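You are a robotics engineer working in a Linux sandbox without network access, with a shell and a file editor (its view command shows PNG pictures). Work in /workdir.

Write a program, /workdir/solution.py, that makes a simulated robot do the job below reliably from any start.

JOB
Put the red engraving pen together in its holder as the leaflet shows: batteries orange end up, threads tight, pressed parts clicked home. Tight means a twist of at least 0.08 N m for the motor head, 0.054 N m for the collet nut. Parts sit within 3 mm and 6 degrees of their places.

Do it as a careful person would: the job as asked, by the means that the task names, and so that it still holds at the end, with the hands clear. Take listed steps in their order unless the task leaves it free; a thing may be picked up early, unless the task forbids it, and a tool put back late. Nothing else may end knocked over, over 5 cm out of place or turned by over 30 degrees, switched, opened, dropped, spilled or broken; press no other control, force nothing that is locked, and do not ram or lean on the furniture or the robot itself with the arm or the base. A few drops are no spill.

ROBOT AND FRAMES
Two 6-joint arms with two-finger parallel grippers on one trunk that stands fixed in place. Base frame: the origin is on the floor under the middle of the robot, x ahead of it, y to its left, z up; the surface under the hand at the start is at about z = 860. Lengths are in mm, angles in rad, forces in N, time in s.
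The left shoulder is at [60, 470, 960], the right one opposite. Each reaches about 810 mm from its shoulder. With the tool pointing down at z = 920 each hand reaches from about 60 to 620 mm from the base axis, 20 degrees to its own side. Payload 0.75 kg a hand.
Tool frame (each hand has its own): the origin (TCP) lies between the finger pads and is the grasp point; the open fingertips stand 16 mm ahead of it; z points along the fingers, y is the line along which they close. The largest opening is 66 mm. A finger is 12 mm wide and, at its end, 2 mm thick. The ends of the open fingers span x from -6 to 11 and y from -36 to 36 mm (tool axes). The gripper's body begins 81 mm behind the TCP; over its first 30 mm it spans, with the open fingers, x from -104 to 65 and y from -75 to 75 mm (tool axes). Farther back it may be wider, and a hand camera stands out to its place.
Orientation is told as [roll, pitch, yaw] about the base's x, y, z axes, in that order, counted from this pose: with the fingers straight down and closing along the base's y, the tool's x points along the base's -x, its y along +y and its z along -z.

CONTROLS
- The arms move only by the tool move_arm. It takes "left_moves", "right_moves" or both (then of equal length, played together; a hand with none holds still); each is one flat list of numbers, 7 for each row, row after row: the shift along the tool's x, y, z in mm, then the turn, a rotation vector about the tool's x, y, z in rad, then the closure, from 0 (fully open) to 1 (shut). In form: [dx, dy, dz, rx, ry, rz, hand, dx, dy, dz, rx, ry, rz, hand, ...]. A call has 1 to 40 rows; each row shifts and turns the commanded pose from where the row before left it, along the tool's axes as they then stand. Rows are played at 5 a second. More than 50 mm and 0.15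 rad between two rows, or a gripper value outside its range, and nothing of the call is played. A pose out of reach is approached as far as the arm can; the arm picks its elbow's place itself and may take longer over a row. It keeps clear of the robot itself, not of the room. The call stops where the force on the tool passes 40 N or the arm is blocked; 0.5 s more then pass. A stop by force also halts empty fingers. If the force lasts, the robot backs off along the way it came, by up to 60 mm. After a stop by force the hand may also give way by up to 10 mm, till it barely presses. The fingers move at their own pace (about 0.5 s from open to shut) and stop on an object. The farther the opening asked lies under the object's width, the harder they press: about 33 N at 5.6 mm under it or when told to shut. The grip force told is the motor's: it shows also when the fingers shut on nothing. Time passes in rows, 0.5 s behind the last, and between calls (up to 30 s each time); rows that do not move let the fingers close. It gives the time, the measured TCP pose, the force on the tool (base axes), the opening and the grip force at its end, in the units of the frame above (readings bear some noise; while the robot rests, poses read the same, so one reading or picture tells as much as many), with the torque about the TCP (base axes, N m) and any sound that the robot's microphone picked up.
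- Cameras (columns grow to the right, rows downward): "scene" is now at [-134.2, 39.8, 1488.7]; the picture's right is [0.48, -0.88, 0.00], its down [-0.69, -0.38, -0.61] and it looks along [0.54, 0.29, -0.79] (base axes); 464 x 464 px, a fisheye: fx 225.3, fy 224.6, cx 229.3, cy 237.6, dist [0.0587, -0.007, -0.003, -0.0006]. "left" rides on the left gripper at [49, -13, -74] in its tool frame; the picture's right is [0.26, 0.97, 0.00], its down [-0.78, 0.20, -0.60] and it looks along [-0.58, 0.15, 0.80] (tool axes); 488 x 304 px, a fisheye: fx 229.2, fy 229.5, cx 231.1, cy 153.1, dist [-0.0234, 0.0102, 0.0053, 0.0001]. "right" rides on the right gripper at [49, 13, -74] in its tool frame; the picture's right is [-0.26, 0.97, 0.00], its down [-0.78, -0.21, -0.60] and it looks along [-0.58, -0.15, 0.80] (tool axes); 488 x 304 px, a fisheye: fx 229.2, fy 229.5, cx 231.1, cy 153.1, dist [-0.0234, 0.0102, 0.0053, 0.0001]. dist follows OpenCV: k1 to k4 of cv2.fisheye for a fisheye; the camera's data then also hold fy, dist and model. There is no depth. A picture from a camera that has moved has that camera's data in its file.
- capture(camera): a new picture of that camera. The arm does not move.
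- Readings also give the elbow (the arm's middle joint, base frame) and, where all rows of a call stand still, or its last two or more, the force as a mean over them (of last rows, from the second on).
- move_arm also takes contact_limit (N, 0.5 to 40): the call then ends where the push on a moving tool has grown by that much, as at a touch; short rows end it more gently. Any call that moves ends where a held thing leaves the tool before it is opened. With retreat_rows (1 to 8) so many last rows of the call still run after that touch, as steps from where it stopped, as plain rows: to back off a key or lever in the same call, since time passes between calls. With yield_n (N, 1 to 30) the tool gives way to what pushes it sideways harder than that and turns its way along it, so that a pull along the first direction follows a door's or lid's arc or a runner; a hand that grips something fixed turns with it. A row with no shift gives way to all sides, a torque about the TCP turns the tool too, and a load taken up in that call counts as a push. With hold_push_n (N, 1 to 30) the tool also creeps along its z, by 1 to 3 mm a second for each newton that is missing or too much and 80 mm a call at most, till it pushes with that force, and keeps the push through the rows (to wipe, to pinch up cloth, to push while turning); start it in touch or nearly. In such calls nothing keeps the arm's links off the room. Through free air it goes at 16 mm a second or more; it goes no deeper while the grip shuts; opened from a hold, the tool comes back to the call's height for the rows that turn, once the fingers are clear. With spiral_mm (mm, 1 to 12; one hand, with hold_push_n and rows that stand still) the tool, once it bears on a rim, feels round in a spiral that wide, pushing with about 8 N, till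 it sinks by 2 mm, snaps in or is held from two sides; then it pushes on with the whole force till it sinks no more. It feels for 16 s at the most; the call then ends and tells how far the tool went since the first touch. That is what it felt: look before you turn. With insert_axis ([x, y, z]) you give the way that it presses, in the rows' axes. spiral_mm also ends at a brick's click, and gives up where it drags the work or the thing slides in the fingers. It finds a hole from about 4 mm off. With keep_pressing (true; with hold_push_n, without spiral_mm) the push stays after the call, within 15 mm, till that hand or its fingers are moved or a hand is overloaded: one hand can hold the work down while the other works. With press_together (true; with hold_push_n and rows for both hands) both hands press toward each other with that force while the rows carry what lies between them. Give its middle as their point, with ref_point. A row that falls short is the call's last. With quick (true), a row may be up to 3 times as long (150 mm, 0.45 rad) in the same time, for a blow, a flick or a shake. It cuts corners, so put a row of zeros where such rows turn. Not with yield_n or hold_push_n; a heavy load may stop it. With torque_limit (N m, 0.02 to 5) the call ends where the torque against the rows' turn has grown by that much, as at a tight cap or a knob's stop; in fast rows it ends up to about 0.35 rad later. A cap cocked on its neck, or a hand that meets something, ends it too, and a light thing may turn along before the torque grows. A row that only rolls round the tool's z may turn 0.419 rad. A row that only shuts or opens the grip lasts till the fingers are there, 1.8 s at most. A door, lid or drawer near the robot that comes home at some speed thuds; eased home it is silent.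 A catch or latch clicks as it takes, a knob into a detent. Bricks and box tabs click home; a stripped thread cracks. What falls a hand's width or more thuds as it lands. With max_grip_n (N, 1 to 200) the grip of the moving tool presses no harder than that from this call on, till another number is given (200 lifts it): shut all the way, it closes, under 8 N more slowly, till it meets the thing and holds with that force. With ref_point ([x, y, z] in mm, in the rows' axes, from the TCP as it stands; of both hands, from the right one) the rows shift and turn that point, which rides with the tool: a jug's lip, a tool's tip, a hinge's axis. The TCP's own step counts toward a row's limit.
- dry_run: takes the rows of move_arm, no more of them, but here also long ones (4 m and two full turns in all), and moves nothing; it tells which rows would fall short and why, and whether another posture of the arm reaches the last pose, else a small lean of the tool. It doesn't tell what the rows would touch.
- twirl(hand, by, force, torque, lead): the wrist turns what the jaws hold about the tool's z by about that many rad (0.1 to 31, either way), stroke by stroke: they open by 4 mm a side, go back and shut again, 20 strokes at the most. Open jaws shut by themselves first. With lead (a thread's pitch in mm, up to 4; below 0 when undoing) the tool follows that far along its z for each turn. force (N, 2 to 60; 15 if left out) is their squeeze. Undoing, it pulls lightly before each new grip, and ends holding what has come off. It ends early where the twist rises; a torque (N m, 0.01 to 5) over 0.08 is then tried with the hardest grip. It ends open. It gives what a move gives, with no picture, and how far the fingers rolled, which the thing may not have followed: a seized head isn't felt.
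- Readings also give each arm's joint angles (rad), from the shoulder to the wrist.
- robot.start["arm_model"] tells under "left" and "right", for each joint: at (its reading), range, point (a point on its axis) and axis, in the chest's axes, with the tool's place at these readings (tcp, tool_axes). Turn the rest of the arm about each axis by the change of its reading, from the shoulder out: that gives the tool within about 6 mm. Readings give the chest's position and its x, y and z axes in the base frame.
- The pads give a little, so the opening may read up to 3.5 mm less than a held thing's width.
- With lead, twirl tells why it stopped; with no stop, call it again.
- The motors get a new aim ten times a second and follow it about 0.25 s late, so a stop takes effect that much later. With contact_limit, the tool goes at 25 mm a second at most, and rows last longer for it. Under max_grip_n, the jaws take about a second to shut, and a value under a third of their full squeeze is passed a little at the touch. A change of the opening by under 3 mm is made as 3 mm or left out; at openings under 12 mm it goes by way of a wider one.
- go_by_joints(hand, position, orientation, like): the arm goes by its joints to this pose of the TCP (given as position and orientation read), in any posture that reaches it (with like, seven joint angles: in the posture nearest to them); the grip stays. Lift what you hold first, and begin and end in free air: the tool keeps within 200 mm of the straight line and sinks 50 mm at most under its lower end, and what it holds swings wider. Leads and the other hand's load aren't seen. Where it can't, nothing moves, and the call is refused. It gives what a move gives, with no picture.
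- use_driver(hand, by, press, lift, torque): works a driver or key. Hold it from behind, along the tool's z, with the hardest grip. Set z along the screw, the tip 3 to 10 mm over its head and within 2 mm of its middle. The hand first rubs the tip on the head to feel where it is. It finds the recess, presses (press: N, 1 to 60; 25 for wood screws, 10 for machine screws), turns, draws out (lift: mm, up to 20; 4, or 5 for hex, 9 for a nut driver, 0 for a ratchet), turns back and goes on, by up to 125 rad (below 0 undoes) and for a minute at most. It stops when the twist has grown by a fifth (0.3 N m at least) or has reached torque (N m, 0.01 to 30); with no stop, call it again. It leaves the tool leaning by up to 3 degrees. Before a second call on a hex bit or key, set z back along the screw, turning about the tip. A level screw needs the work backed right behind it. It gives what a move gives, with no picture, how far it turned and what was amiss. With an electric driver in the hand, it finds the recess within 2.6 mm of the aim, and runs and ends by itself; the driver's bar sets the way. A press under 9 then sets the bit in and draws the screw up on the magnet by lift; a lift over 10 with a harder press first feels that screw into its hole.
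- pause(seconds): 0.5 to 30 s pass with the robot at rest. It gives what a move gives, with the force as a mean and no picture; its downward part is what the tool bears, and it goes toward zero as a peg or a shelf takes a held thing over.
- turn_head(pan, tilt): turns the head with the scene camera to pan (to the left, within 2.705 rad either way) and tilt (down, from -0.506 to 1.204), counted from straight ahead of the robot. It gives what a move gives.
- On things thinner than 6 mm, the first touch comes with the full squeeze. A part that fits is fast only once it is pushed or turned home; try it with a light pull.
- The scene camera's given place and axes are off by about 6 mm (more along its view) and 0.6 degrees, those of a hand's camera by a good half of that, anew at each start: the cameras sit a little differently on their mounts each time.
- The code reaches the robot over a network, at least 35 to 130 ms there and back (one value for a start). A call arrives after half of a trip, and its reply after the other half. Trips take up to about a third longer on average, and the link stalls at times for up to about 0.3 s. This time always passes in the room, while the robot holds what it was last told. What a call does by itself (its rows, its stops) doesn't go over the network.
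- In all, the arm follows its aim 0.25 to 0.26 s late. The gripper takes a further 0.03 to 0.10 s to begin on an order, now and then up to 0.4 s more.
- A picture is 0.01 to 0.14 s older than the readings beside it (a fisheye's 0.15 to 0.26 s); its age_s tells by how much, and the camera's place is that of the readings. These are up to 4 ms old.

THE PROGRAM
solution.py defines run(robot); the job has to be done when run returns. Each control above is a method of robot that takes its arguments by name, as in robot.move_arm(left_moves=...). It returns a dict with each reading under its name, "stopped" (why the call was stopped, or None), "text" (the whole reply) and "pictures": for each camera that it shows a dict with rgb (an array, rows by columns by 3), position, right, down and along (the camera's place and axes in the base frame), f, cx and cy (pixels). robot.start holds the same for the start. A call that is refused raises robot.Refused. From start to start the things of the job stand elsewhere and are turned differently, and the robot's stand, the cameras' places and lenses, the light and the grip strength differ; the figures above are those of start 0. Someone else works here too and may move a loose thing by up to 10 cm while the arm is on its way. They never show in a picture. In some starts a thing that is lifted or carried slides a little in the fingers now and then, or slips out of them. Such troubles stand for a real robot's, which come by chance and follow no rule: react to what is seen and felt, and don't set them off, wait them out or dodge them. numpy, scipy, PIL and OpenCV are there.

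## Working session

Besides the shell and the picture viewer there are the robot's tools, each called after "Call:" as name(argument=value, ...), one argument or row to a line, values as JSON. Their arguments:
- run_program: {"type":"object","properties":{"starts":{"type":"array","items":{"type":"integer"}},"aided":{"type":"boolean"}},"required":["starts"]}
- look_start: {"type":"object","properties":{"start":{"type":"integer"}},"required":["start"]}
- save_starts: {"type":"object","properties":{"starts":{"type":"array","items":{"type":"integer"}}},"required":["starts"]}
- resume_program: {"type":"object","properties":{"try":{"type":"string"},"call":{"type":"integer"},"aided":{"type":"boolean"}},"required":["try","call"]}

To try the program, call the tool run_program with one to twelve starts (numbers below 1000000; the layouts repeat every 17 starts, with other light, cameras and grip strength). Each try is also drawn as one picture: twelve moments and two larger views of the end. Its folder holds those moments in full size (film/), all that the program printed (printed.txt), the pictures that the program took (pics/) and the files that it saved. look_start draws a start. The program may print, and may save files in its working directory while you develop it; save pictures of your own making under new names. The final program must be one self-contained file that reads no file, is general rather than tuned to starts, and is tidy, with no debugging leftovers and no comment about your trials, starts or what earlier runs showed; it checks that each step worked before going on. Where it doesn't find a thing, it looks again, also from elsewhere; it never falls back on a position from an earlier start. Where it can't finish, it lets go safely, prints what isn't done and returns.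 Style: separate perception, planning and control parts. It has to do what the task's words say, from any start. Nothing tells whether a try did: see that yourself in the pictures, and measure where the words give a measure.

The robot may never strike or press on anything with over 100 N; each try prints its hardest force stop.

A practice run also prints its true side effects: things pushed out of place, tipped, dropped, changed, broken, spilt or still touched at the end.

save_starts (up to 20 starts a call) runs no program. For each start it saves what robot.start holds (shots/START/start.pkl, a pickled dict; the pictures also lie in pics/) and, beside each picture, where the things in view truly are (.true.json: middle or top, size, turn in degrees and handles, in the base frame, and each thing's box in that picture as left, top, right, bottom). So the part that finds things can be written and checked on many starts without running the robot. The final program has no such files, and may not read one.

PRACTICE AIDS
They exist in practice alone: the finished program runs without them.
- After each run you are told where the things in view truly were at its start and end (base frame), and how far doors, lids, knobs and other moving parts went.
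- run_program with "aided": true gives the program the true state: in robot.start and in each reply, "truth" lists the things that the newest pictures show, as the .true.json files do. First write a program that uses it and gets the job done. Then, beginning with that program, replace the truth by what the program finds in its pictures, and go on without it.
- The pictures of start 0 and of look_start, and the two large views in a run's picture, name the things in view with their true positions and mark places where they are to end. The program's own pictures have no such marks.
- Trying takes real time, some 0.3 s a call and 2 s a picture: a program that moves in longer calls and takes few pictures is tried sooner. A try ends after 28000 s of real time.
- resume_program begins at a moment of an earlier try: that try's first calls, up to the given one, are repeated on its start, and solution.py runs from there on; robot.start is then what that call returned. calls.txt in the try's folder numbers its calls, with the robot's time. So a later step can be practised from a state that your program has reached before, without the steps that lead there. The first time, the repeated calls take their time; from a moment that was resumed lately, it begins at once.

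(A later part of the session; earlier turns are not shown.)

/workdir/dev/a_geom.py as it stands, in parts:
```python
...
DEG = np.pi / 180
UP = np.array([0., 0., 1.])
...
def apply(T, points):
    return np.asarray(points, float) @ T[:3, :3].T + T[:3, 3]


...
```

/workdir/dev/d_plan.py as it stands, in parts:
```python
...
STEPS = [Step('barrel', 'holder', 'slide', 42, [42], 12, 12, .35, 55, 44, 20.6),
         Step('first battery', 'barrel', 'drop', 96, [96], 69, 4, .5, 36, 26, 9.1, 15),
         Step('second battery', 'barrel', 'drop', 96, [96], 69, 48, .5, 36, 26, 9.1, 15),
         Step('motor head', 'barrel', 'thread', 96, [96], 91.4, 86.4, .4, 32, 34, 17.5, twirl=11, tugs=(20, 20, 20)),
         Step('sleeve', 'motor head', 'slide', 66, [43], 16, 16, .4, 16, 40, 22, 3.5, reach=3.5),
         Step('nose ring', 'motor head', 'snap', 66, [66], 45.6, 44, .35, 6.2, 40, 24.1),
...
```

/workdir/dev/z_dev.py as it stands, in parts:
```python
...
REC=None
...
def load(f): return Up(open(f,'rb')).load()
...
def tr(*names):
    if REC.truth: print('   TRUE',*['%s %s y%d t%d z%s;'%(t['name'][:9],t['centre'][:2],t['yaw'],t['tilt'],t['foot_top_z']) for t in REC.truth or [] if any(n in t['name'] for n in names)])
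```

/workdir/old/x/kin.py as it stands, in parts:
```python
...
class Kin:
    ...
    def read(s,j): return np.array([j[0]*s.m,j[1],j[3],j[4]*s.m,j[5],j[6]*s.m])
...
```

```bash
cd /workdir && sed -n 1,328p dev/c_see.py
```

```text
# ======================================================================================================
# Perception
# ======================================================================================================

def camera_pose(data):
    axes = np.array([data['right'], data['down'], data['along']]).T
    return pose(data['position'], Rotation.from_matrix(axes).as_matrix())


def spread(shift, turn):
    """Covariance of a twist from standard deviations in mm and degrees."""
    return np.diag(np.r_[np.ones(3) * shift, np.ones(3) * turn * DEG] ** 2)


def spread_about(frame, shift, turn):
    """The same for a twist along the axes of a frame and about its origin, as seen by what the frame lies in."""
    M = lever(-frame[:3, 3]) @ both(frame[:3, :3])
    return M @ spread(shift, turn) @ M.T


class Picture:
    """A fisheye picture.  The camera sits at `mount` on `base`, which is known within `doubt`.

    `arm` is the arm that bears the camera, and `blockers` are the other hand's solids with their poses.
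    """
    RIM = 246

    def __init__(self, data, base, mount, doubt, arm=None, blockers=()):
        self.focal, self.centre = np.array([data['f'], data['fy']]), np.array([data['cx'], data['cy']])
        self.dist = np.array(data['dist'])
        self.rgb = np.asarray(data['rgb'])
        self.image = cv2.GaussianBlur(self.rgb.astype('f4'), (0, 0), .7)
        self.base, self.mount, self.doubt, self.arm = base, mount, doubt, arm
        self.width, self.blockers = arm.width if arm else None, blockers
        self.tensors, self.wood = {}, None

    @property
    def camera(self):
        return self.base @ self.mount

    @property
    def eye(self):
        return self.camera[:3, 3]

    def stretch(self, angle):
        return 1 + np.polyval(np.r_[self.dist[::-1], 0], angle * angle)

    def project(self, points):
        p = apply(inverse(self.camera), points)
        off_axis = norm(p[..., :2]) + 1e-9
        angle = np.arctan2(off_axis, p[..., 2]).clip(0, 1.6)
        return self.centre + self.focal * p[..., :2] * (angle * self.stretch(angle) / off_axis)[..., None]

    def ray(self, pixels):
        p = (pixels - self.centre) / self.focal
        angle = radius = norm(p)
        for _ in range(8):
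            angle = radius / self.stretch(angle)
        return np.concatenate([unit(p) * np.sin(angle)[..., None], np.cos(angle)[..., None]], -1) @ self.camera[:3, :3].T

    def inside(self, pixels):
        return ((pixels > 3).all(-1) & (pixels < np.array(self.rgb.shape[1::-1]) - 4).all(-1)
                & (norm(pixels - self.centre) < self.RIM))

    def sees(self, points, bodies, hands=True):
        """Which points are in the picture, and hidden neither by the bodies nor by the hands."""
        solids = [(shape, body.pose, -.3) for body in bodies for shape in body.shapes]
        if hands and self.arm:
            solids += [(shape, T, .6) for shape, T in self.arm.gripper.solids(self.base, self.width, False)]
            solids += [(shape, T, 1.5) for shape, T in self.blockers]
        seen = self.inside(self.project(points))
        for shape, T, grow in solids:
            back = inverse(T)
            seen[seen] = ~shape.hides(apply(back, points[seen]), apply(back, self.eye), grow)
        return seen

    def trace(self, points, tangents):
        """Pixels of points on edges, the edges' normals there, and which of them are of use."""
        pixels = self.project(points)
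        along = self.project(points + .1 * tangents) - pixels
        usable = self.inside(pixels) & (norm(along) * norm(points - self.eye) > .025 * self.focal[0])
        return pixels, unit(along)[..., ::-1] * [1, -1], usable

    def sample(self, pixels, image=None):
        image = self.image if image is None else image
        flat = pixels.reshape(-1, 2).astype('f4')
        grid = np.pad(flat, ((0, 1000 - len(flat) % 1000), (0, 0))).reshape(-1, 1000, 2)
        values = cv2.remap(image, grid, None, cv2.INTER_LINEAR, borderMode=cv2.BORDER_REPLICATE)
        return values.reshape(-1, *image.shape[2:])[:len(flat)].reshape(*pixels.shape[:-1], *image.shape[2:])

    def paleness(self, pixels):
        """1 where the picture is white or light grey, -1 where it is coloured, 0 where it is dark."""
        colours = self.sample(pixels)
        low, high = colours.min(-1), colours.max(-1)
        return (high > .5 * np.quantile(self.image, .9)) * ((low > .65 * high) * 1. - (low < .5 * high))

    def has_shade(self, points, shade):
        """Whether the points look more like that shade than like the board or the table."""
        seen, distances = np.log(self.sample(self.project(points)) + 10), []
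        for green, red, blue in (shade, WOOD, YELLOW):
            off = seen - (np.log(self.wood + 10) + green + (red, 0, blue)).clip(None, np.log(255 + 10))
            distances.append(norm((off - off[..., 1:2] * (1, 0, 1)) / (.1, .25, .15)))
        return distances[0] < np.min(distances[1:], 0).clip(None, 3)

    def tensor(self, blur):
        """The direction of the edge at each pixel, near full strength for all but faint edges."""
        if blur not in self.tensors:
            gx, gy = cv2.Sobel(self.image, cv2.CV_32F, 1, 0) / 8, cv2.Sobel(self.image, cv2.CV_32F, 0, 1) / 8
            tensor = np.dstack([(gx * gx).sum(2), (gx * gy).sum(2), (gy * gy).sum(2)])
            tensor /= (np.sqrt(tensor[..., 0] + tensor[..., 2]) + 4)[..., None] ** 2
            self.tensors[blur] = cv2.GaussianBlur(tensor, (0, 0), blur)
        return self.tensors[blur]

    def agreement(self, pixels, normals, blur):
        """Near 1 where the picture has an edge with that normal, near 0 or below elsewhere."""
        a, b = normals[..., 0], normals[..., 1]
        weights = np.stack([a * a - b * b / 2, 3 * a * b, b * b - a * a / 2], -1)
        return (self.sample(pixels, self.tensor(blur)) * weights).sum(-1)

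    def find_edges(self, pixels, normals, reach):
        """How far along each normal the likeliest edge lies, and its contrast."""
        steps = np.arange(-reach - 1.5, reach + 1.6, .5)
        lines = pixels[:, None] + steps[:, None] * normals[:, None]
        sideways = (normals[:, ::-1] * [1, -1])[:, None]
        profile = sum(self.sample(lines + k * sideways) for k in (-1, 0, 1)) / 3
        slope = norm(profile[:, 2:] - profile[:, :-2])
        before, here, after = slope[:, :-2], slope[:, 1:-1], slope[:, 2:]
        merit = ((here >= before) & (here > after)) * np.sqrt(here) * np.exp(-(steps[2:-2] / reach) ** 2)
        best = np.arange(len(pixels)), merit.argmax(1)
        fine = .25 * (before - after)[best] / (before - 2 * here + after)[best].clip(None, -1e-6)
        found = merit[best] > 0
        return np.where(found, steps[2:-2][best[1]] + fine, 0), here[best] * found

    def sensitivity(self, points, pixels, normals):
        """How many pixels each point moves along its normal for a mm along each axis."""
        return np.stack([((self.project(points + 1e-3 * e) - pixels) * normals).sum(1) for e in np.eye(3)], 1) * 1e3


class Calibration:
    """A Kalman filter for how a hand's true pose differs from what its motors tell.

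    The state holds the joints' offsets, the sag of three joints, a twist of the arm's foot about the
    middle of the work, and a small twist of the hand that takes up what is left and wanders as it moves.
    """
    PRIOR = np.r_[[.04] * 6, [.012] * 3, 13, 10, 3, .004, .004, .03, 1.5, 1.5, 1.5, .005, .005, .005]
    WANDER = spread(.9, .25)
    PIVOT = np.array([400., 0., TABLE_Z])

    def __init__(self, linkage):
        self.linkage, self.state, self.last_seen = linkage, np.zeros(len(self.PRIOR)), None
        self.cov = np.diag(self.PRIOR ** 2)

    def loads(self, q):
        T, points, axes = self.linkage.chain(q)
        return np.diag(-np.cross(axes, T[:3, 3] - 100 * T[:3, 2] - points)[:, 2] / 300)[:, [1, 2, 4]]

    def offsets(self, q):
        return self.state[:6] + self.loads(q) @ self.state[6:9]

    def frames(self):
        return nudged(np.eye(4), self.state[9:15], self.PIVOT), nudged(np.eye(4), self.state[15:])

    def true(self, q, read=None):
        """The true pose at motor angles q.  `read` is the pose that the motors tell, if finer than q."""
        foot, hand = self.frames()
        finer = np.eye(4) if read is None else inverse(self.linkage.forward(q)) @ read
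        return foot @ self.linkage.forward(q + self.offsets(q)) @ finer @ hand

    def joints(self, q):
        """Where the joints truly are."""
        return apply(self.frames()[0], self.linkage.chain(q + self.offsets(q))[1])

    def motors(self, T, near=np.zeros(6)):
        """The motor angles that truly give the pose, or None."""
        foot, hand = self.frames()
        q = self.linkage.solve(inverse(foot) @ T @ inverse(hand), near)
        return None if q is None else q - self.offsets(q)

    def jacobian(self, q):
        T, joints = self.true(q), self.linkage.jacobian(q + self.offsets(q))
        return np.hstack([joints, joints @ self.loads(q), lever(T[:3, 3] - self.PIVOT), both(T[:3, :3])])

    def doubt(self, q):
        """The covariance of the true pose, for a picture taken now."""
        moved = 1. if self.last_seen is None else min(1., .05 + 8 * np.abs(q - self.last_seen).max())
        self.cov[15:, 15:] += self.WANDER * moved
        self.last_seen = q
        J = self.jacobian(q)
        return J @ self.cov @ J.T

    def learn(self, q, correction, left):
        """Takes in that a picture moved the pose at q by this twist and left this covariance."""
        J = self.jacobian(q)
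        before = J @ self.cov @ J.T
        gain = self.cov @ J.T @ np.linalg.inv(before)
        self.state = self.state + gain @ correction
        self.cov = self.cov - gain @ (before - left) @ gain.T


class Outline:
    """The edge points of some bodies that a picture should show, with the solid bodies and the hands in the way."""

    def __init__(self, picture, bodies, solids, hands=True):
        eye, rows = picture.eye, []
        for body in bodies:
            T = body.pose
            rows += [(apply(T, points), tangents @ T[:3, :3].T, np.full(len(points), trust), np.full(len(points), body))
                     for shape in body.shapes for points, tangents, trust in shape.edges(apply(inverse(T), eye))]
        points, tangents, trust, owner = (np.concatenate(column) for column in zip(*rows))
        pixels, normals, seen = picture.trace(points, tangents)
        seen &= picture.sees(points, solids, hands)
        crowding = (norm(picture.project(points + 2.5 * tangents) - pixels) / 3).clip(0, 1)
        self.points, self.tangents, self.trust, self.owner, self.pixels, self.normals = (
            column[seen] for column in (points, tangents, trust * crowding, owner, pixels, normals))

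    def thin(self, most):
        every = len(self.points) // most + 1
        vars(self).update({name: column[::every] for name, column in vars(self).items()})

    def matches(self, picture, moves, blur):
        """How well the points lie on the picture's edges after each of these moves."""
        turns = moves[:, :3, :3].transpose(0, 2, 1)
        pixels, normals, usable = picture.trace(self.points @ turns + moves[:, None, :3, 3], self.tangents @ turns)
        return (picture.agreement(pixels, normals, blur) * usable) @ self.trust


def robust_weights(offsets, contrast, reach):
    return (contrast > 2) * (contrast / 10).clip(0, 1) / (1 + (offsets / (.3 * reach)) ** 2) / .6 ** 2


class Eyes:
    """Fits the models of the things to pictures.  `screens` only hide what lies behind them."""
    NEAR, FAR = (3, 2, 1.5, 1.5), (7, 5, 4, 3, 2, 1.5, 1.5)
    DRAWS = np.random.default_rng(0).normal(size=(600, 6)) * np.linspace(0, 2, 600)[:, None]

    def __init__(self, bodies, screens=()):
        self.bodies, self.screens = bodies, screens

    def others(self, *left_out):
        return [body for body in (*self.bodies, *self.screens) if body not in left_out]

    def outline(self, picture, wanted=None):
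        return Outline(picture, wanted or self.bodies, self.others())

    def score(self, pictures, wanted=None):
        """How well the pictures show these bodies, or all, where they are thought to be: from about 0 to 0.7."""
        total, weight = 0., 1.
        for picture in pictures:
            seen = self.outline(picture, wanted)
            offsets, contrast = picture.find_edges(seen.pixels, seen.normals, 2)
            match = picture.agreement(seen.pixels, seen.normals, .5) * np.exp(-offsets ** 2) * (contrast > 2)
            total, weight = total + match @ seen.trust, weight + seen.trust.sum()
        return total / weight

    def fit(self, pictures, loose, reaches=NEAR):
        """Moves the loose cameras and bodies until the models' edges lie on those of the pictures.

        `loose` gives for each picture or body a covariance, a body's in its own frame, and the pose about
        which that holds.  Returns the covariance of each after the fit.
        """
        size = 6 * len(loose)
        for reach in reaches:
            H, b = np.zeros((size, size)), np.zeros(size)
            frames = [mover.base if isinstance(mover, Picture) else mover.pose for mover in loose]
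            for picture in pictures:
                seen = self.outline(picture)
                offsets, contrast = picture.find_edges(seen.pixels, seen.normals, reach)
                pull = picture.sensitivity(seen.points, seen.pixels, seen.normals)
                J = np.hstack([np.hstack([pull, np.cross(seen.points - T[:3, 3], pull)])
                               * (self.carried(seen.owner, mover) - (mover is picture))[:, None]
                               for mover, T in zip(loose, frames)])
                weighted = J.T * seen.trust * robust_weights(offsets, contrast, reach)
                H, b = H + weighted @ J, b + weighted @ offsets
            for k, (T, (mover, (cov, home))) in enumerate(zip(frames, loose.items())):
                if isinstance(mover, Body):
                    home = T @ inverse(mover.place) @ home
                    cov = both(home[:3, :3]) @ cov @ both(home[:3, :3]).T
                block, information = slice(6 * k, 6 * k + 6), np.linalg.inv(cov)
                H[block, block] += information
                b[block] += information @ twist_between(T, home)
            for mover, T, step in zip(loose, frames, np.linalg.solve(H, b).reshape(-1, 6)):
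                if isinstance(mover, Body):
                    mover.place = mover.place @ inverse(T) @ nudged(T, step)
                else:
                    self.move_camera(mover, nudged(T, step))
        cov = np.linalg.inv(H)
        return {mover: cov[6 * k:6 * k + 6, 6 * k:6 * k + 6] for k, mover in enumerate(loose)}

    def refine(self, pictures, body, cov):
        """Searches for the body within the covariance and fits it, with the cameras where they are."""
        loose = {body: (cov, body.place)}
        self.search(pictures, body, cov, 2.)
        self.fit(pictures, loose, (4, *self.NEAR))

    def carried(self, owners, mover):
        """1 for each edge point that moves with this body, or with the hand of this picture."""
        carrier = mover.arm if isinstance(mover, Picture) else mover
        riders = {body for body in self.bodies if carrier is not None and body.rides_on(carrier)}
        return np.array([owner in riders for owner in owners], float)

    @staticmethod
    def move_camera(picture, base):
        picture.base = base
        if picture.arm and picture.arm.latest is picture:
            picture.arm.pose = base

    def aim_camera(self, picture, widen=1.):
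        """Finds the camera's pose within its doubt, from the things that it doesn't carry.  Returns score and covariance."""
        prior, eye = picture.base, picture.eye
        seen = self.outline(picture, [body for body in self.bodies if not body.rides_on(picture.arm)])
        if len(seen.points) < 30:
            return 0., picture.doubt
        seen.thin(160)
        middle = np.average(seen.points, 0, seen.trust)
        moves = np.array([prior @ inverse(nudged(prior, twist))
                          for twist in self.DRAWS @ np.linalg.cholesky(picture.doubt).T * widen])
        strays, pixel = np.array([apply(move, middle) for move in moves]) - eye, picture.project(middle)
        span = np.clip(2.5 * (picture.project(eye + strays) - pixel).std(0).max(), 6, 80)

        def pinned(at, chosen):
            """The chosen moves of the scene, turned about the eye so that its middle shows at that pixel."""
            ray = picture.ray(at)
            return np.array([nudged(move, np.r_[0, 0, 0, swing(stray, ray)], eye)
                             for move, stray in zip(moves[chosen], strays[chosen])])

        blur, peaks = max(2., span // 20), []
        shifts = level_grid((0, 0, 0), span, span, blur)[:, :2]
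        for move in pinned(pixel, slice(0, 450, int(700 / span))):
```

```bash
cd /workdir && cat > tmp/t46.py <<'E'
exec(open('/workdir/tools/lib2.py').read())
import collections,re
R=collections.defaultdict(list)
for d in sorted(glob.glob('runs/05[78]_start*')):
    seq=collections.defaultdict(list)
    for f in sorted(glob.glob(d+'/v*_*.pkl')):
        key=f.split('_')[-1][:-4]
        if key=='glance': continue
        b,_,P=load(f); part=[x for x in b if x.name.startswith(key)]
        if not part or not isinstance(part[0].carrier,Arm): continue
        p=part[0]; st=[s for s in STEPS if s.part==p.name][0]
        g=apply(p.place,UP*st.grip); ax=p.place[:3,2]
        seq[p.name].append((g[1],np.arcsin(ax[1])/DEG,g[0],g[2],np.arctan2(ax[0],-ax[2])/DEG))
    for k,v in seq.items(): R[k].append((v[0],v[min(2,len(v)-1)]))
    if 'cap' in seq: print(d[5:],' | '.join('%.1f %.1f  %.1f %.1f %.0f'%x for x in seq['cap'][:3]))
for k,v in R.items():
    v=np.array(v)[:,:,:2]; print(k,'first y,ang mean',v[:,0].mean(0),'sd',v[:,0].std(0),' third',v[:,1].mean(0),v[:,1].std(0))
E
OMP_NUM_THREADS=1 python tmp/t46.py
```

```text
057_start60 -0.2 0.6  2.1 10.3 -96 | -0.4 0.2  2.0 10.5 -96 | -0.5 -0.1  1.9 10.6 -95
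057_start73 -0.2 1.3  4.8 11.7 -94 | 0.1 1.3  4.9 12.0 -96 | -0.1 0.7  4.7 11.9 -94
057_start83 -0.3 0.1  2.8 10.0 -95 | -0.3 -0.2  2.5 10.2 -94 | 0.2 0.7  2.6 10.6 -96
057_start84 -0.1 1.5  8.3 6.6 -53 | 0.0 1.4  7.9 6.7 -54 | 0.2 1.4  7.8 7.0 -54
057_start88 -0.2 0.1  2.0 9.3 85 | -0.3 0.2  1.2 8.7 85 | -0.5 0.6  0.7 9.1 84
057_start89 -0.2 0.1  2.2 10.2 -94 | -0.1 -0.3  1.7 9.8 -95 | -0.2 -0.5  2.1 10.3 -94
057_start92 -0.2 0.3  4.0 12.1 -95 | -0.1 0.4  4.2 12.0 -96 | -0.2 0.1  4.2 12.2 -96
057_start97 0.1 0.5  5.3 12.2 -45 | 0.4 0.8  4.9 12.8 -46 | 0.4 0.9  4.7 13.0 -45
058_start100 0.4 0.6  1.7 11.3 -99 | 0.7 1.3  5.4 12.2 -95 | 0.8 1.6  4.2 12.4 -95
058_start102 -0.1 0.0  5.3 11.0 -46 | -0.4 -0.3  5.8 11.8 -45 | -0.4 -0.8  5.8 12.0 -47
058_start103 -0.1 -0.2  3.8 9.9 -65 | -0.4 -0.0  3.7 10.3 -64 | -0.5 0.0  4.4 11.3 -62
058_start104 -0.1 0.3  2.8 10.8 -94 | -0.2 0.1  3.0 10.6 -94 | -0.2 0.0  2.9 11.1 -94
058_start105 -0.3 0.4  1.6 9.5 86 | -0.2 0.2  1.6 9.0 86 | -0.3 0.2  1.5 9.1 85
058_start106 -0.1 0.1  3.1 11.7 -95 | -0.3 -0.1  3.1 12.2 -94 | -0.5 -0.2  2.7 12.6 -94
058_start107 -0.4 0.5  2.2 11.3 -94 | -0.5 0.4  1.9 11.3 -93 | -0.4 0.4  2.0 11.3 -94
058_start108 -0.2 -0.1  2.9 11.4 -95 | -0.1 -0.6  3.0 11.8 -95 | -0.1 -0.5  2.8 12.1 -95
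058_start109 -0.3 0.2  2.8 10.1 -95 | -0.2 -0.3  2.8 9.7 -94 | -0.1 -0.1  2.8 9.6 -94
058_start110 -0.4 -0.9  3.8 10.7 -52 | -0.4 -1.0  3.6 10.5 -53 | -0.4 -0.8  4.5 10.5 -50
058_start111 0.1 1.1  2.9 10.0 -92 | 0.2 0.7  2.4 10.3 -96 | 0.1 0.3  2.1 10.4 -95
barrel first y,ang mean [-0.1  0. ] sd [0.2 0.2]  third [-0.   0.2] [0.1 0.3]
first battery first y,ang mean [ 0. -0.] sd [0.2 0.2]  third [ 0.  -0.1] [0.1 0.3]
second battery first y,ang mean [-0. -0.] sd [0.2 0.3]  third [ 0. -0.] [0.1 0.3]
motor head first y,ang mean [0.  0.1] sd [0.1 0.4]  third [-0.   0.1] [0.1 0.3]
sleeve first y,ang mean [ 0.  -0.2] sd [0.4 0.5]  third [-0. -0.] [0.2 0.3]
nose ring first y,ang mean [-0.  0.] sd [0.2 0.3]  third [-0.1  0. ] [0.1 0.4]
burr first y,ang mean [0.  0.1] sd [0.2 0.3]  third [0.  0.2] [0.1 0.3]
collet nut first y,ang mean [-0.2  0.1] sd [0.2 0.2]  third [-0.1  0.1] [0.1 0.3]
cap first y,ang mean [-0.1  0.3] sd [0.2 0.5]  third [-0.1  0.2] [0.3 0.7]
```

```bash
cd /workdir && grep -nE "^ *31[4-8]\b" runs/058_start102/calls.txt | cut -c1-160; cat > dev/x32.py <<'E'
def main(robot):
    L={n:(a,k,d) for n,a,k,d in pickle.load(open('/workdir/runs/058_start102/log.pkl','rb'))}
    print(robot.start['right_position']); REC.truth=robot.start.get('truth'); tr('leaflet')
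    d=robot.go_by_joints(**L[317][1]); print(d['right_position'],d['clock']); tr('leaflet')
    robot.capture(camera='scene'); tr('leaflet')
E
./mk x32
```

```text
314:314 521.8 s capture
315:315 526.1 s go_by_joints
316:316 532.4 s go_by_joints
317:317 534.5 s go_by_joints
318:318 535.8 s go_by_joints
```

```bash
cd /workdir && wc -l dev/*.py && cat mk
```

```text
   185 dev/a_geom.py
   295 dev/b_model.py
   564 dev/c_see.py
   299 dev/d_plan.py
     1 dev/dev.py
   200 dev/e_ctrl.py
   233 dev/f_job.py
   282 dev/g_run.py
     5 dev/x31.py
     5 dev/x32.py
     9 dev/x33.py
   113 dev/z_dev.py
  2191 total
#!/bin/sh
# mk [experiment] : build solution.py ("mk dev" = final program + logging)
cd /workdir/dev
if [ -n "$1" ]; then cat a_geom.py b_model.py c_see.py d_plan.py e_ctrl.py f_job.py g_run.py z_dev.py $1.py > ../solution.py
else cat a_geom.py b_model.py c_see.py d_plan.py e_ctrl.py f_job.py g_run.py > ../solution.py; fi
python -m py_compile ../solution.py
```

```bash
cd /workdir && cat dev/f_job.py
```

```text
# ======================================================================================================
# The job
# ======================================================================================================

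class Workplace:
    """What is known of the things on the table, and the moves and pictures that keep it up to date.

    `bodies` are the things whose places are known.  Of these, `missed` ones did not show where they should
    and may have been moved; `faint` ones were missed before, but were there all the same.
    """
    SEEN, LOCKED = .22, .33

    def __init__(self, robot):
        self.rig = Rig(robot)
        self.arms = self.rig.arms
        self.board = Body('board', BOARD)
        self.holder = Body('holder', HOLDER, pose(HOLDER_AT), self.board)
        self.leaflet, self.backdrop = Body('leaflet', LEAFLET), Body('things behind the board', BACKDROP)
        self.things = {'holder': self.holder, **{name: Part(name) for name in Part.KINDS}}
        self.bodies, self.missed, self.faint = [self.board, self.holder], set(), set()
        for name in Part.KINDS:
            part = self.things[name]
            if part.home:
                part.place, part.carrier = pose(part.home), self.board
                self.bodies.append(part)
        self.eyes = Eyes(self.bodies, [self.leaflet])
        self.finder, self.planner = Finder(self.eyes, self.board), Planner(self.bodies, [self.leaflet, self.backdrop])

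    def move(self, arm, goal):
        for q in self.planner.route(arm, goal):
            arm.swing_to(q)

    def park(self, arm):
        goal = self.planner.parking(arm)
        if np.abs(goal - arm.q).max() > .1:
            self.move(arm, goal)

    def travel(self, arm, goal, later=()):
        """Takes the arm to a posture.  The other arm makes way for that, and for the later postures."""
        if min(self.planner.gap_to_partner(arm, q, FULL_WIDTH) for q in (goal, *later)) < 20:
            self.park(arm.partner)
        try:
            route = self.planner.route(arm, goal)
        except Trouble:
            self.park(arm.partner)
            route = self.planner.route(arm, goal)
        for q in route:
            arm.swing_to(q)

    def find_furniture(self, data):
        """Finds the board and the leaflet with the head's camera, which looks about until both show well."""
        searches = {self.board: lambda picture: find_board(picture, self.board, self.holder) / .3,
                    self.leaflet: lambda picture: find_leaflet(picture, self.leaflet) / .27}
        best = {body: (0., body.place) for body in searches}
        for gaze in (None, (0, .9), (-.5, .8), (.5, .8), (0, .6), (-.25, 1.1)):
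            if gaze:
                self.rig.call('turn_head', pan=gaze[0], tilt=gaze[1])
                data = self.rig.call('capture', camera='scene')['pictures']['scene']
            picture = Picture(data, camera_pose(data), np.eye(4), spread(.01, .001))
            for body, search in searches.items():
                if best[body][0] < 1:
                    best[body] = max(best[body], (search(picture), body.place), key=lambda found: found[0])
                body.place = best[body][1]
            if min(score for score, _ in best.values()) >= 1:
                break
        if best[self.board][0] < .6:
            raise Trouble('the parts board is not to be seen')
        self.backdrop.place = pose(self.board.place[:3, 3])

    def glance(self, arm, target, turn, tilt, distance, unlike=()):
        """Looks at the target from about there.  Returns a list with the picture if its place is known."""
        try:
            self.travel(arm, self.planner.viewpoint(arm, target, turn, tilt, distance, unlike=unlike))
        except Trouble:
            return []
        picture = arm.picture()
        if arm.mount is arm.given_mount:
            mount, found = locate_camera_on_hand(picture)
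            if found < .7:
                return []
            arm.mount = picture.mount = mount
        prior, known = picture.base, np.trace(picture.doubt[:3, :3]) < 4 ** 2
        score, cov = self.eyes.aim_camera(picture)
        for widen in (.5, 1.5):
            if score < .5 and not known:
                score, cov = self.eyes.aim_camera(picture, widen)
        if score > self.LOCKED:
            arm.learn(cov)
        elif known:
            self.eyes.move_camera(picture, prior)
        else:
            return []
        self.finder.balance(picture)
        self.note_absences(picture)
        return [picture]

    def calibrate(self, arm):
        """Learns how the arm's readings are off from three views of the board."""
        pictures = []
        for view in ((0, 15, 260), (-35, 35, 220), (35, 25, 220), (0, 35, 300), (-20, 5, 220), (20, 45, 190)):
            pictures += self.glance(arm, self.holder.point(20), *view)
            if len(pictures) == 3:
                return pictures
        raise Trouble(f'the {arm.side} hand\'s camera cannot make out the board')

    def survey(self):
        """Finds everything, and calibrates both arms on the way."""
        self.find_furniture(self.rig.robot.start['pictures']['scene'])
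        pictures = []
        for arm in self.arms:
            self.park(arm.partner)
            pictures += self.calibrate(arm)
            for view in ((0, 5, 240), (-35, 30, 210)):
                pictures += self.glance(arm, apply(self.board.pose, (0, -160, 15)), *view)
            Eyes(self.bodies + [self.leaflet]).refine(pictures, self.leaflet, spread((8, 8, .01), (.01, .01, 2)))
        for name, part in self.things.items():
            if part not in self.bodies:
                with contextlib.suppress(Lost):
                    self.search(part, pictures)

    def close_views(self, target):
        """Two pictures of the target, from close by and from different sides."""
        (near, far), pictures = sorted(self.arms, key=lambda arm: norm(target - arm.linkage.shoulder)), []
        for arm, turn in ((near, -40), (near, 40), (far, 0), (near, 0)):
            if len(pictures) < 2:
                pictures += self.glance(arm, target, turn, 15, 165, pictures)
        return pictures

    def search(self, part, pictures=()):
        """Finds a part that may be anywhere on or about the board, and makes sure of it from close by."""
        spots, pictures, finds = level_grid(self.board.point(0), 180, 280, 2.5), list(pictures), [(.1, None)]
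        for attempt, (x, y) in enumerate(((0, 0), (0, -170), (0, 170), (120, 0), (-100, 0))):
            self.forget(part)
            target = apply(self.board.pose, (x, y, 15))
            for arm in self.arms if attempt or not pictures else ():
                pictures += self.glance(arm, target, 0, 5, 260) + self.glance(arm, target, -35 * arm.linkage.mirror, 25, 220)
            if self.finder.find(pictures, part, spots) > .1:
                spots = spots[norm((spots - part.middle)[:, :2]) > 15]
                self.bodies.append(part)
                finds.append((self.inspect(part), part.place))
                if finds[-1][0] > .35 * part.plainness:
                    break
        self.forget(part)
        place = max(finds, key=lambda find: find[0])[1]
        if place is None:
            raise Lost(f'the {part.name} is not to be found')
        part.place = place
        self.bodies.append(part)

    def inspect(self, part):
        """Finds a part's pose from close by.  Returns how well it shows."""
        pictures = self.close_views(part.middle)
        merit = self.finder.find(pictures, part, level_grid(part.middle, 12, 12, 1.5))
        if part.clear and merit > .1:
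            for arm in self.arms:
                lengthwise = wrap(2 * (heading(part.pose[:3, 2]) - heading(part.middle - arm.linkage.shoulder))) / 2
                pictures += self.glance(arm, part.middle, lengthwise / DEG, 20, 150, pictures)
            self.finder.orient(pictures, part)
        return merit

    def forget(self, part):
        """Takes a part out of the scene, since its place is not known."""
        if part in self.bodies:
            self.bodies.remove(part)
        part.put(part.pose, None)
        part.shapes = part.whole
        self.missed.discard(part)

    def note_absences(self, picture):
        """Notes the loose things that the picture should show well, but doesn't."""
        for thing in self.bodies[1:] if self.eyes.score([picture]) > self.LOCKED else [self.holder]:
            if thing.carrier in (None, self.board) and thing not in self.faint and norm(thing.point(0) - picture.eye) < 300:
                if self.eyes.outline(picture, [thing]).trust.sum() > 15 and self.eyes.score([picture], [thing]) < .15 * thing.plainness:
                    self.missed.add(thing)

    def take_stock(self):
        """Looks again for the things that were missed, and finds those that have been moved."""
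        for thing in [body for body in self.bodies if body in self.missed]:
            pictures = self.close_views(thing.point(10))
            if self.eyes.score(pictures, [thing]) > self.SEEN * thing.plainness:
                self.faint.add(thing)
            elif thing is self.holder:
                self.finder.find_holder(pictures, thing)
            else:
                with contextlib.suppress(Lost):
                    self.search(thing)
        self.missed.clear()

    def doubt(self, body):
        """The covariance of a body's pose between two looks, and the pose about which it holds."""
        if body is self.holder:
            return spread((.6, .6, .03), (.03, .03, .8)), body.place
        if body.carrier in self.arms:
            return spread_about(inverse(body.place) @ pose(GRIP_POINT), (.7, .3, .7), (.7, 3, .7)), body.place
        if body.carrier is self.holder:
            square = np.round(heading(body.place[:, 0]) / (np.pi / 2)) * np.pi / 2
            return spread_about(pose(UP * 15), (.15, .15, .1), (.8, .8, 2.5)), pose(UP * STEPS[0].seat, rot_z(square))
        if isinstance(body.carrier, Part):
            return spread((.2, .2, 2), (.5, .5, .1)), body.place
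        return spread_about(pose(UP * body.length / 2, body.pose[:3, :3].T), (1, 1, .3), (.7, .7, 3)), body.place

    def look(self, arms, part, base=None, widely=True, wrenched=False):
        """Fits the part, and what bears the base, to new pictures from these hands.  Returns how well the part shows.

        `widely` lets it search farther for a part that shows badly; `wrenched` tells that the holder may have turned.
        """
        self.rig.call('pause', seconds=.5)
        pictures = [arm.picture() for arm in arms]
        loose = {picture: (picture.doubt, picture.base) for picture in pictures}
        for picture in pictures:
            self.eyes.aim_camera(picture)
        if part.carrier in self.arms and len(arms) > 1:
            self.eyes.follow_slide(pictures, part)
        bearers = [body for body in (self.holder, self.things['barrel']) if base and base.rides_on(body)]
        loose.update({body: self.doubt(body) for body in bearers + [part]})
        if wrenched:
            loose[self.holder] = spread((1.2, 1.2, .03), (.03, .03, 5)), self.holder.place
        for body in bearers + [part]:
            self.eyes.search(pictures, body, loose[body][0])
        covs = self.eyes.fit(pictures, loose)
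        score = self.eyes.score(pictures, [part])
        if widely and score < .35:
            place = part.place
            self.eyes.refine(pictures, part, loose[part][0] * 16)
            if self.eyes.score(pictures, [part]) < score + .08:
                part.place = place
        for picture in pictures if self.eyes.score(pictures) > self.SEEN else ():
            picture.arm.learn(covs[picture])
        for picture in pictures:
            self.note_absences(picture)
        return self.eyes.score(pictures, [part])
```

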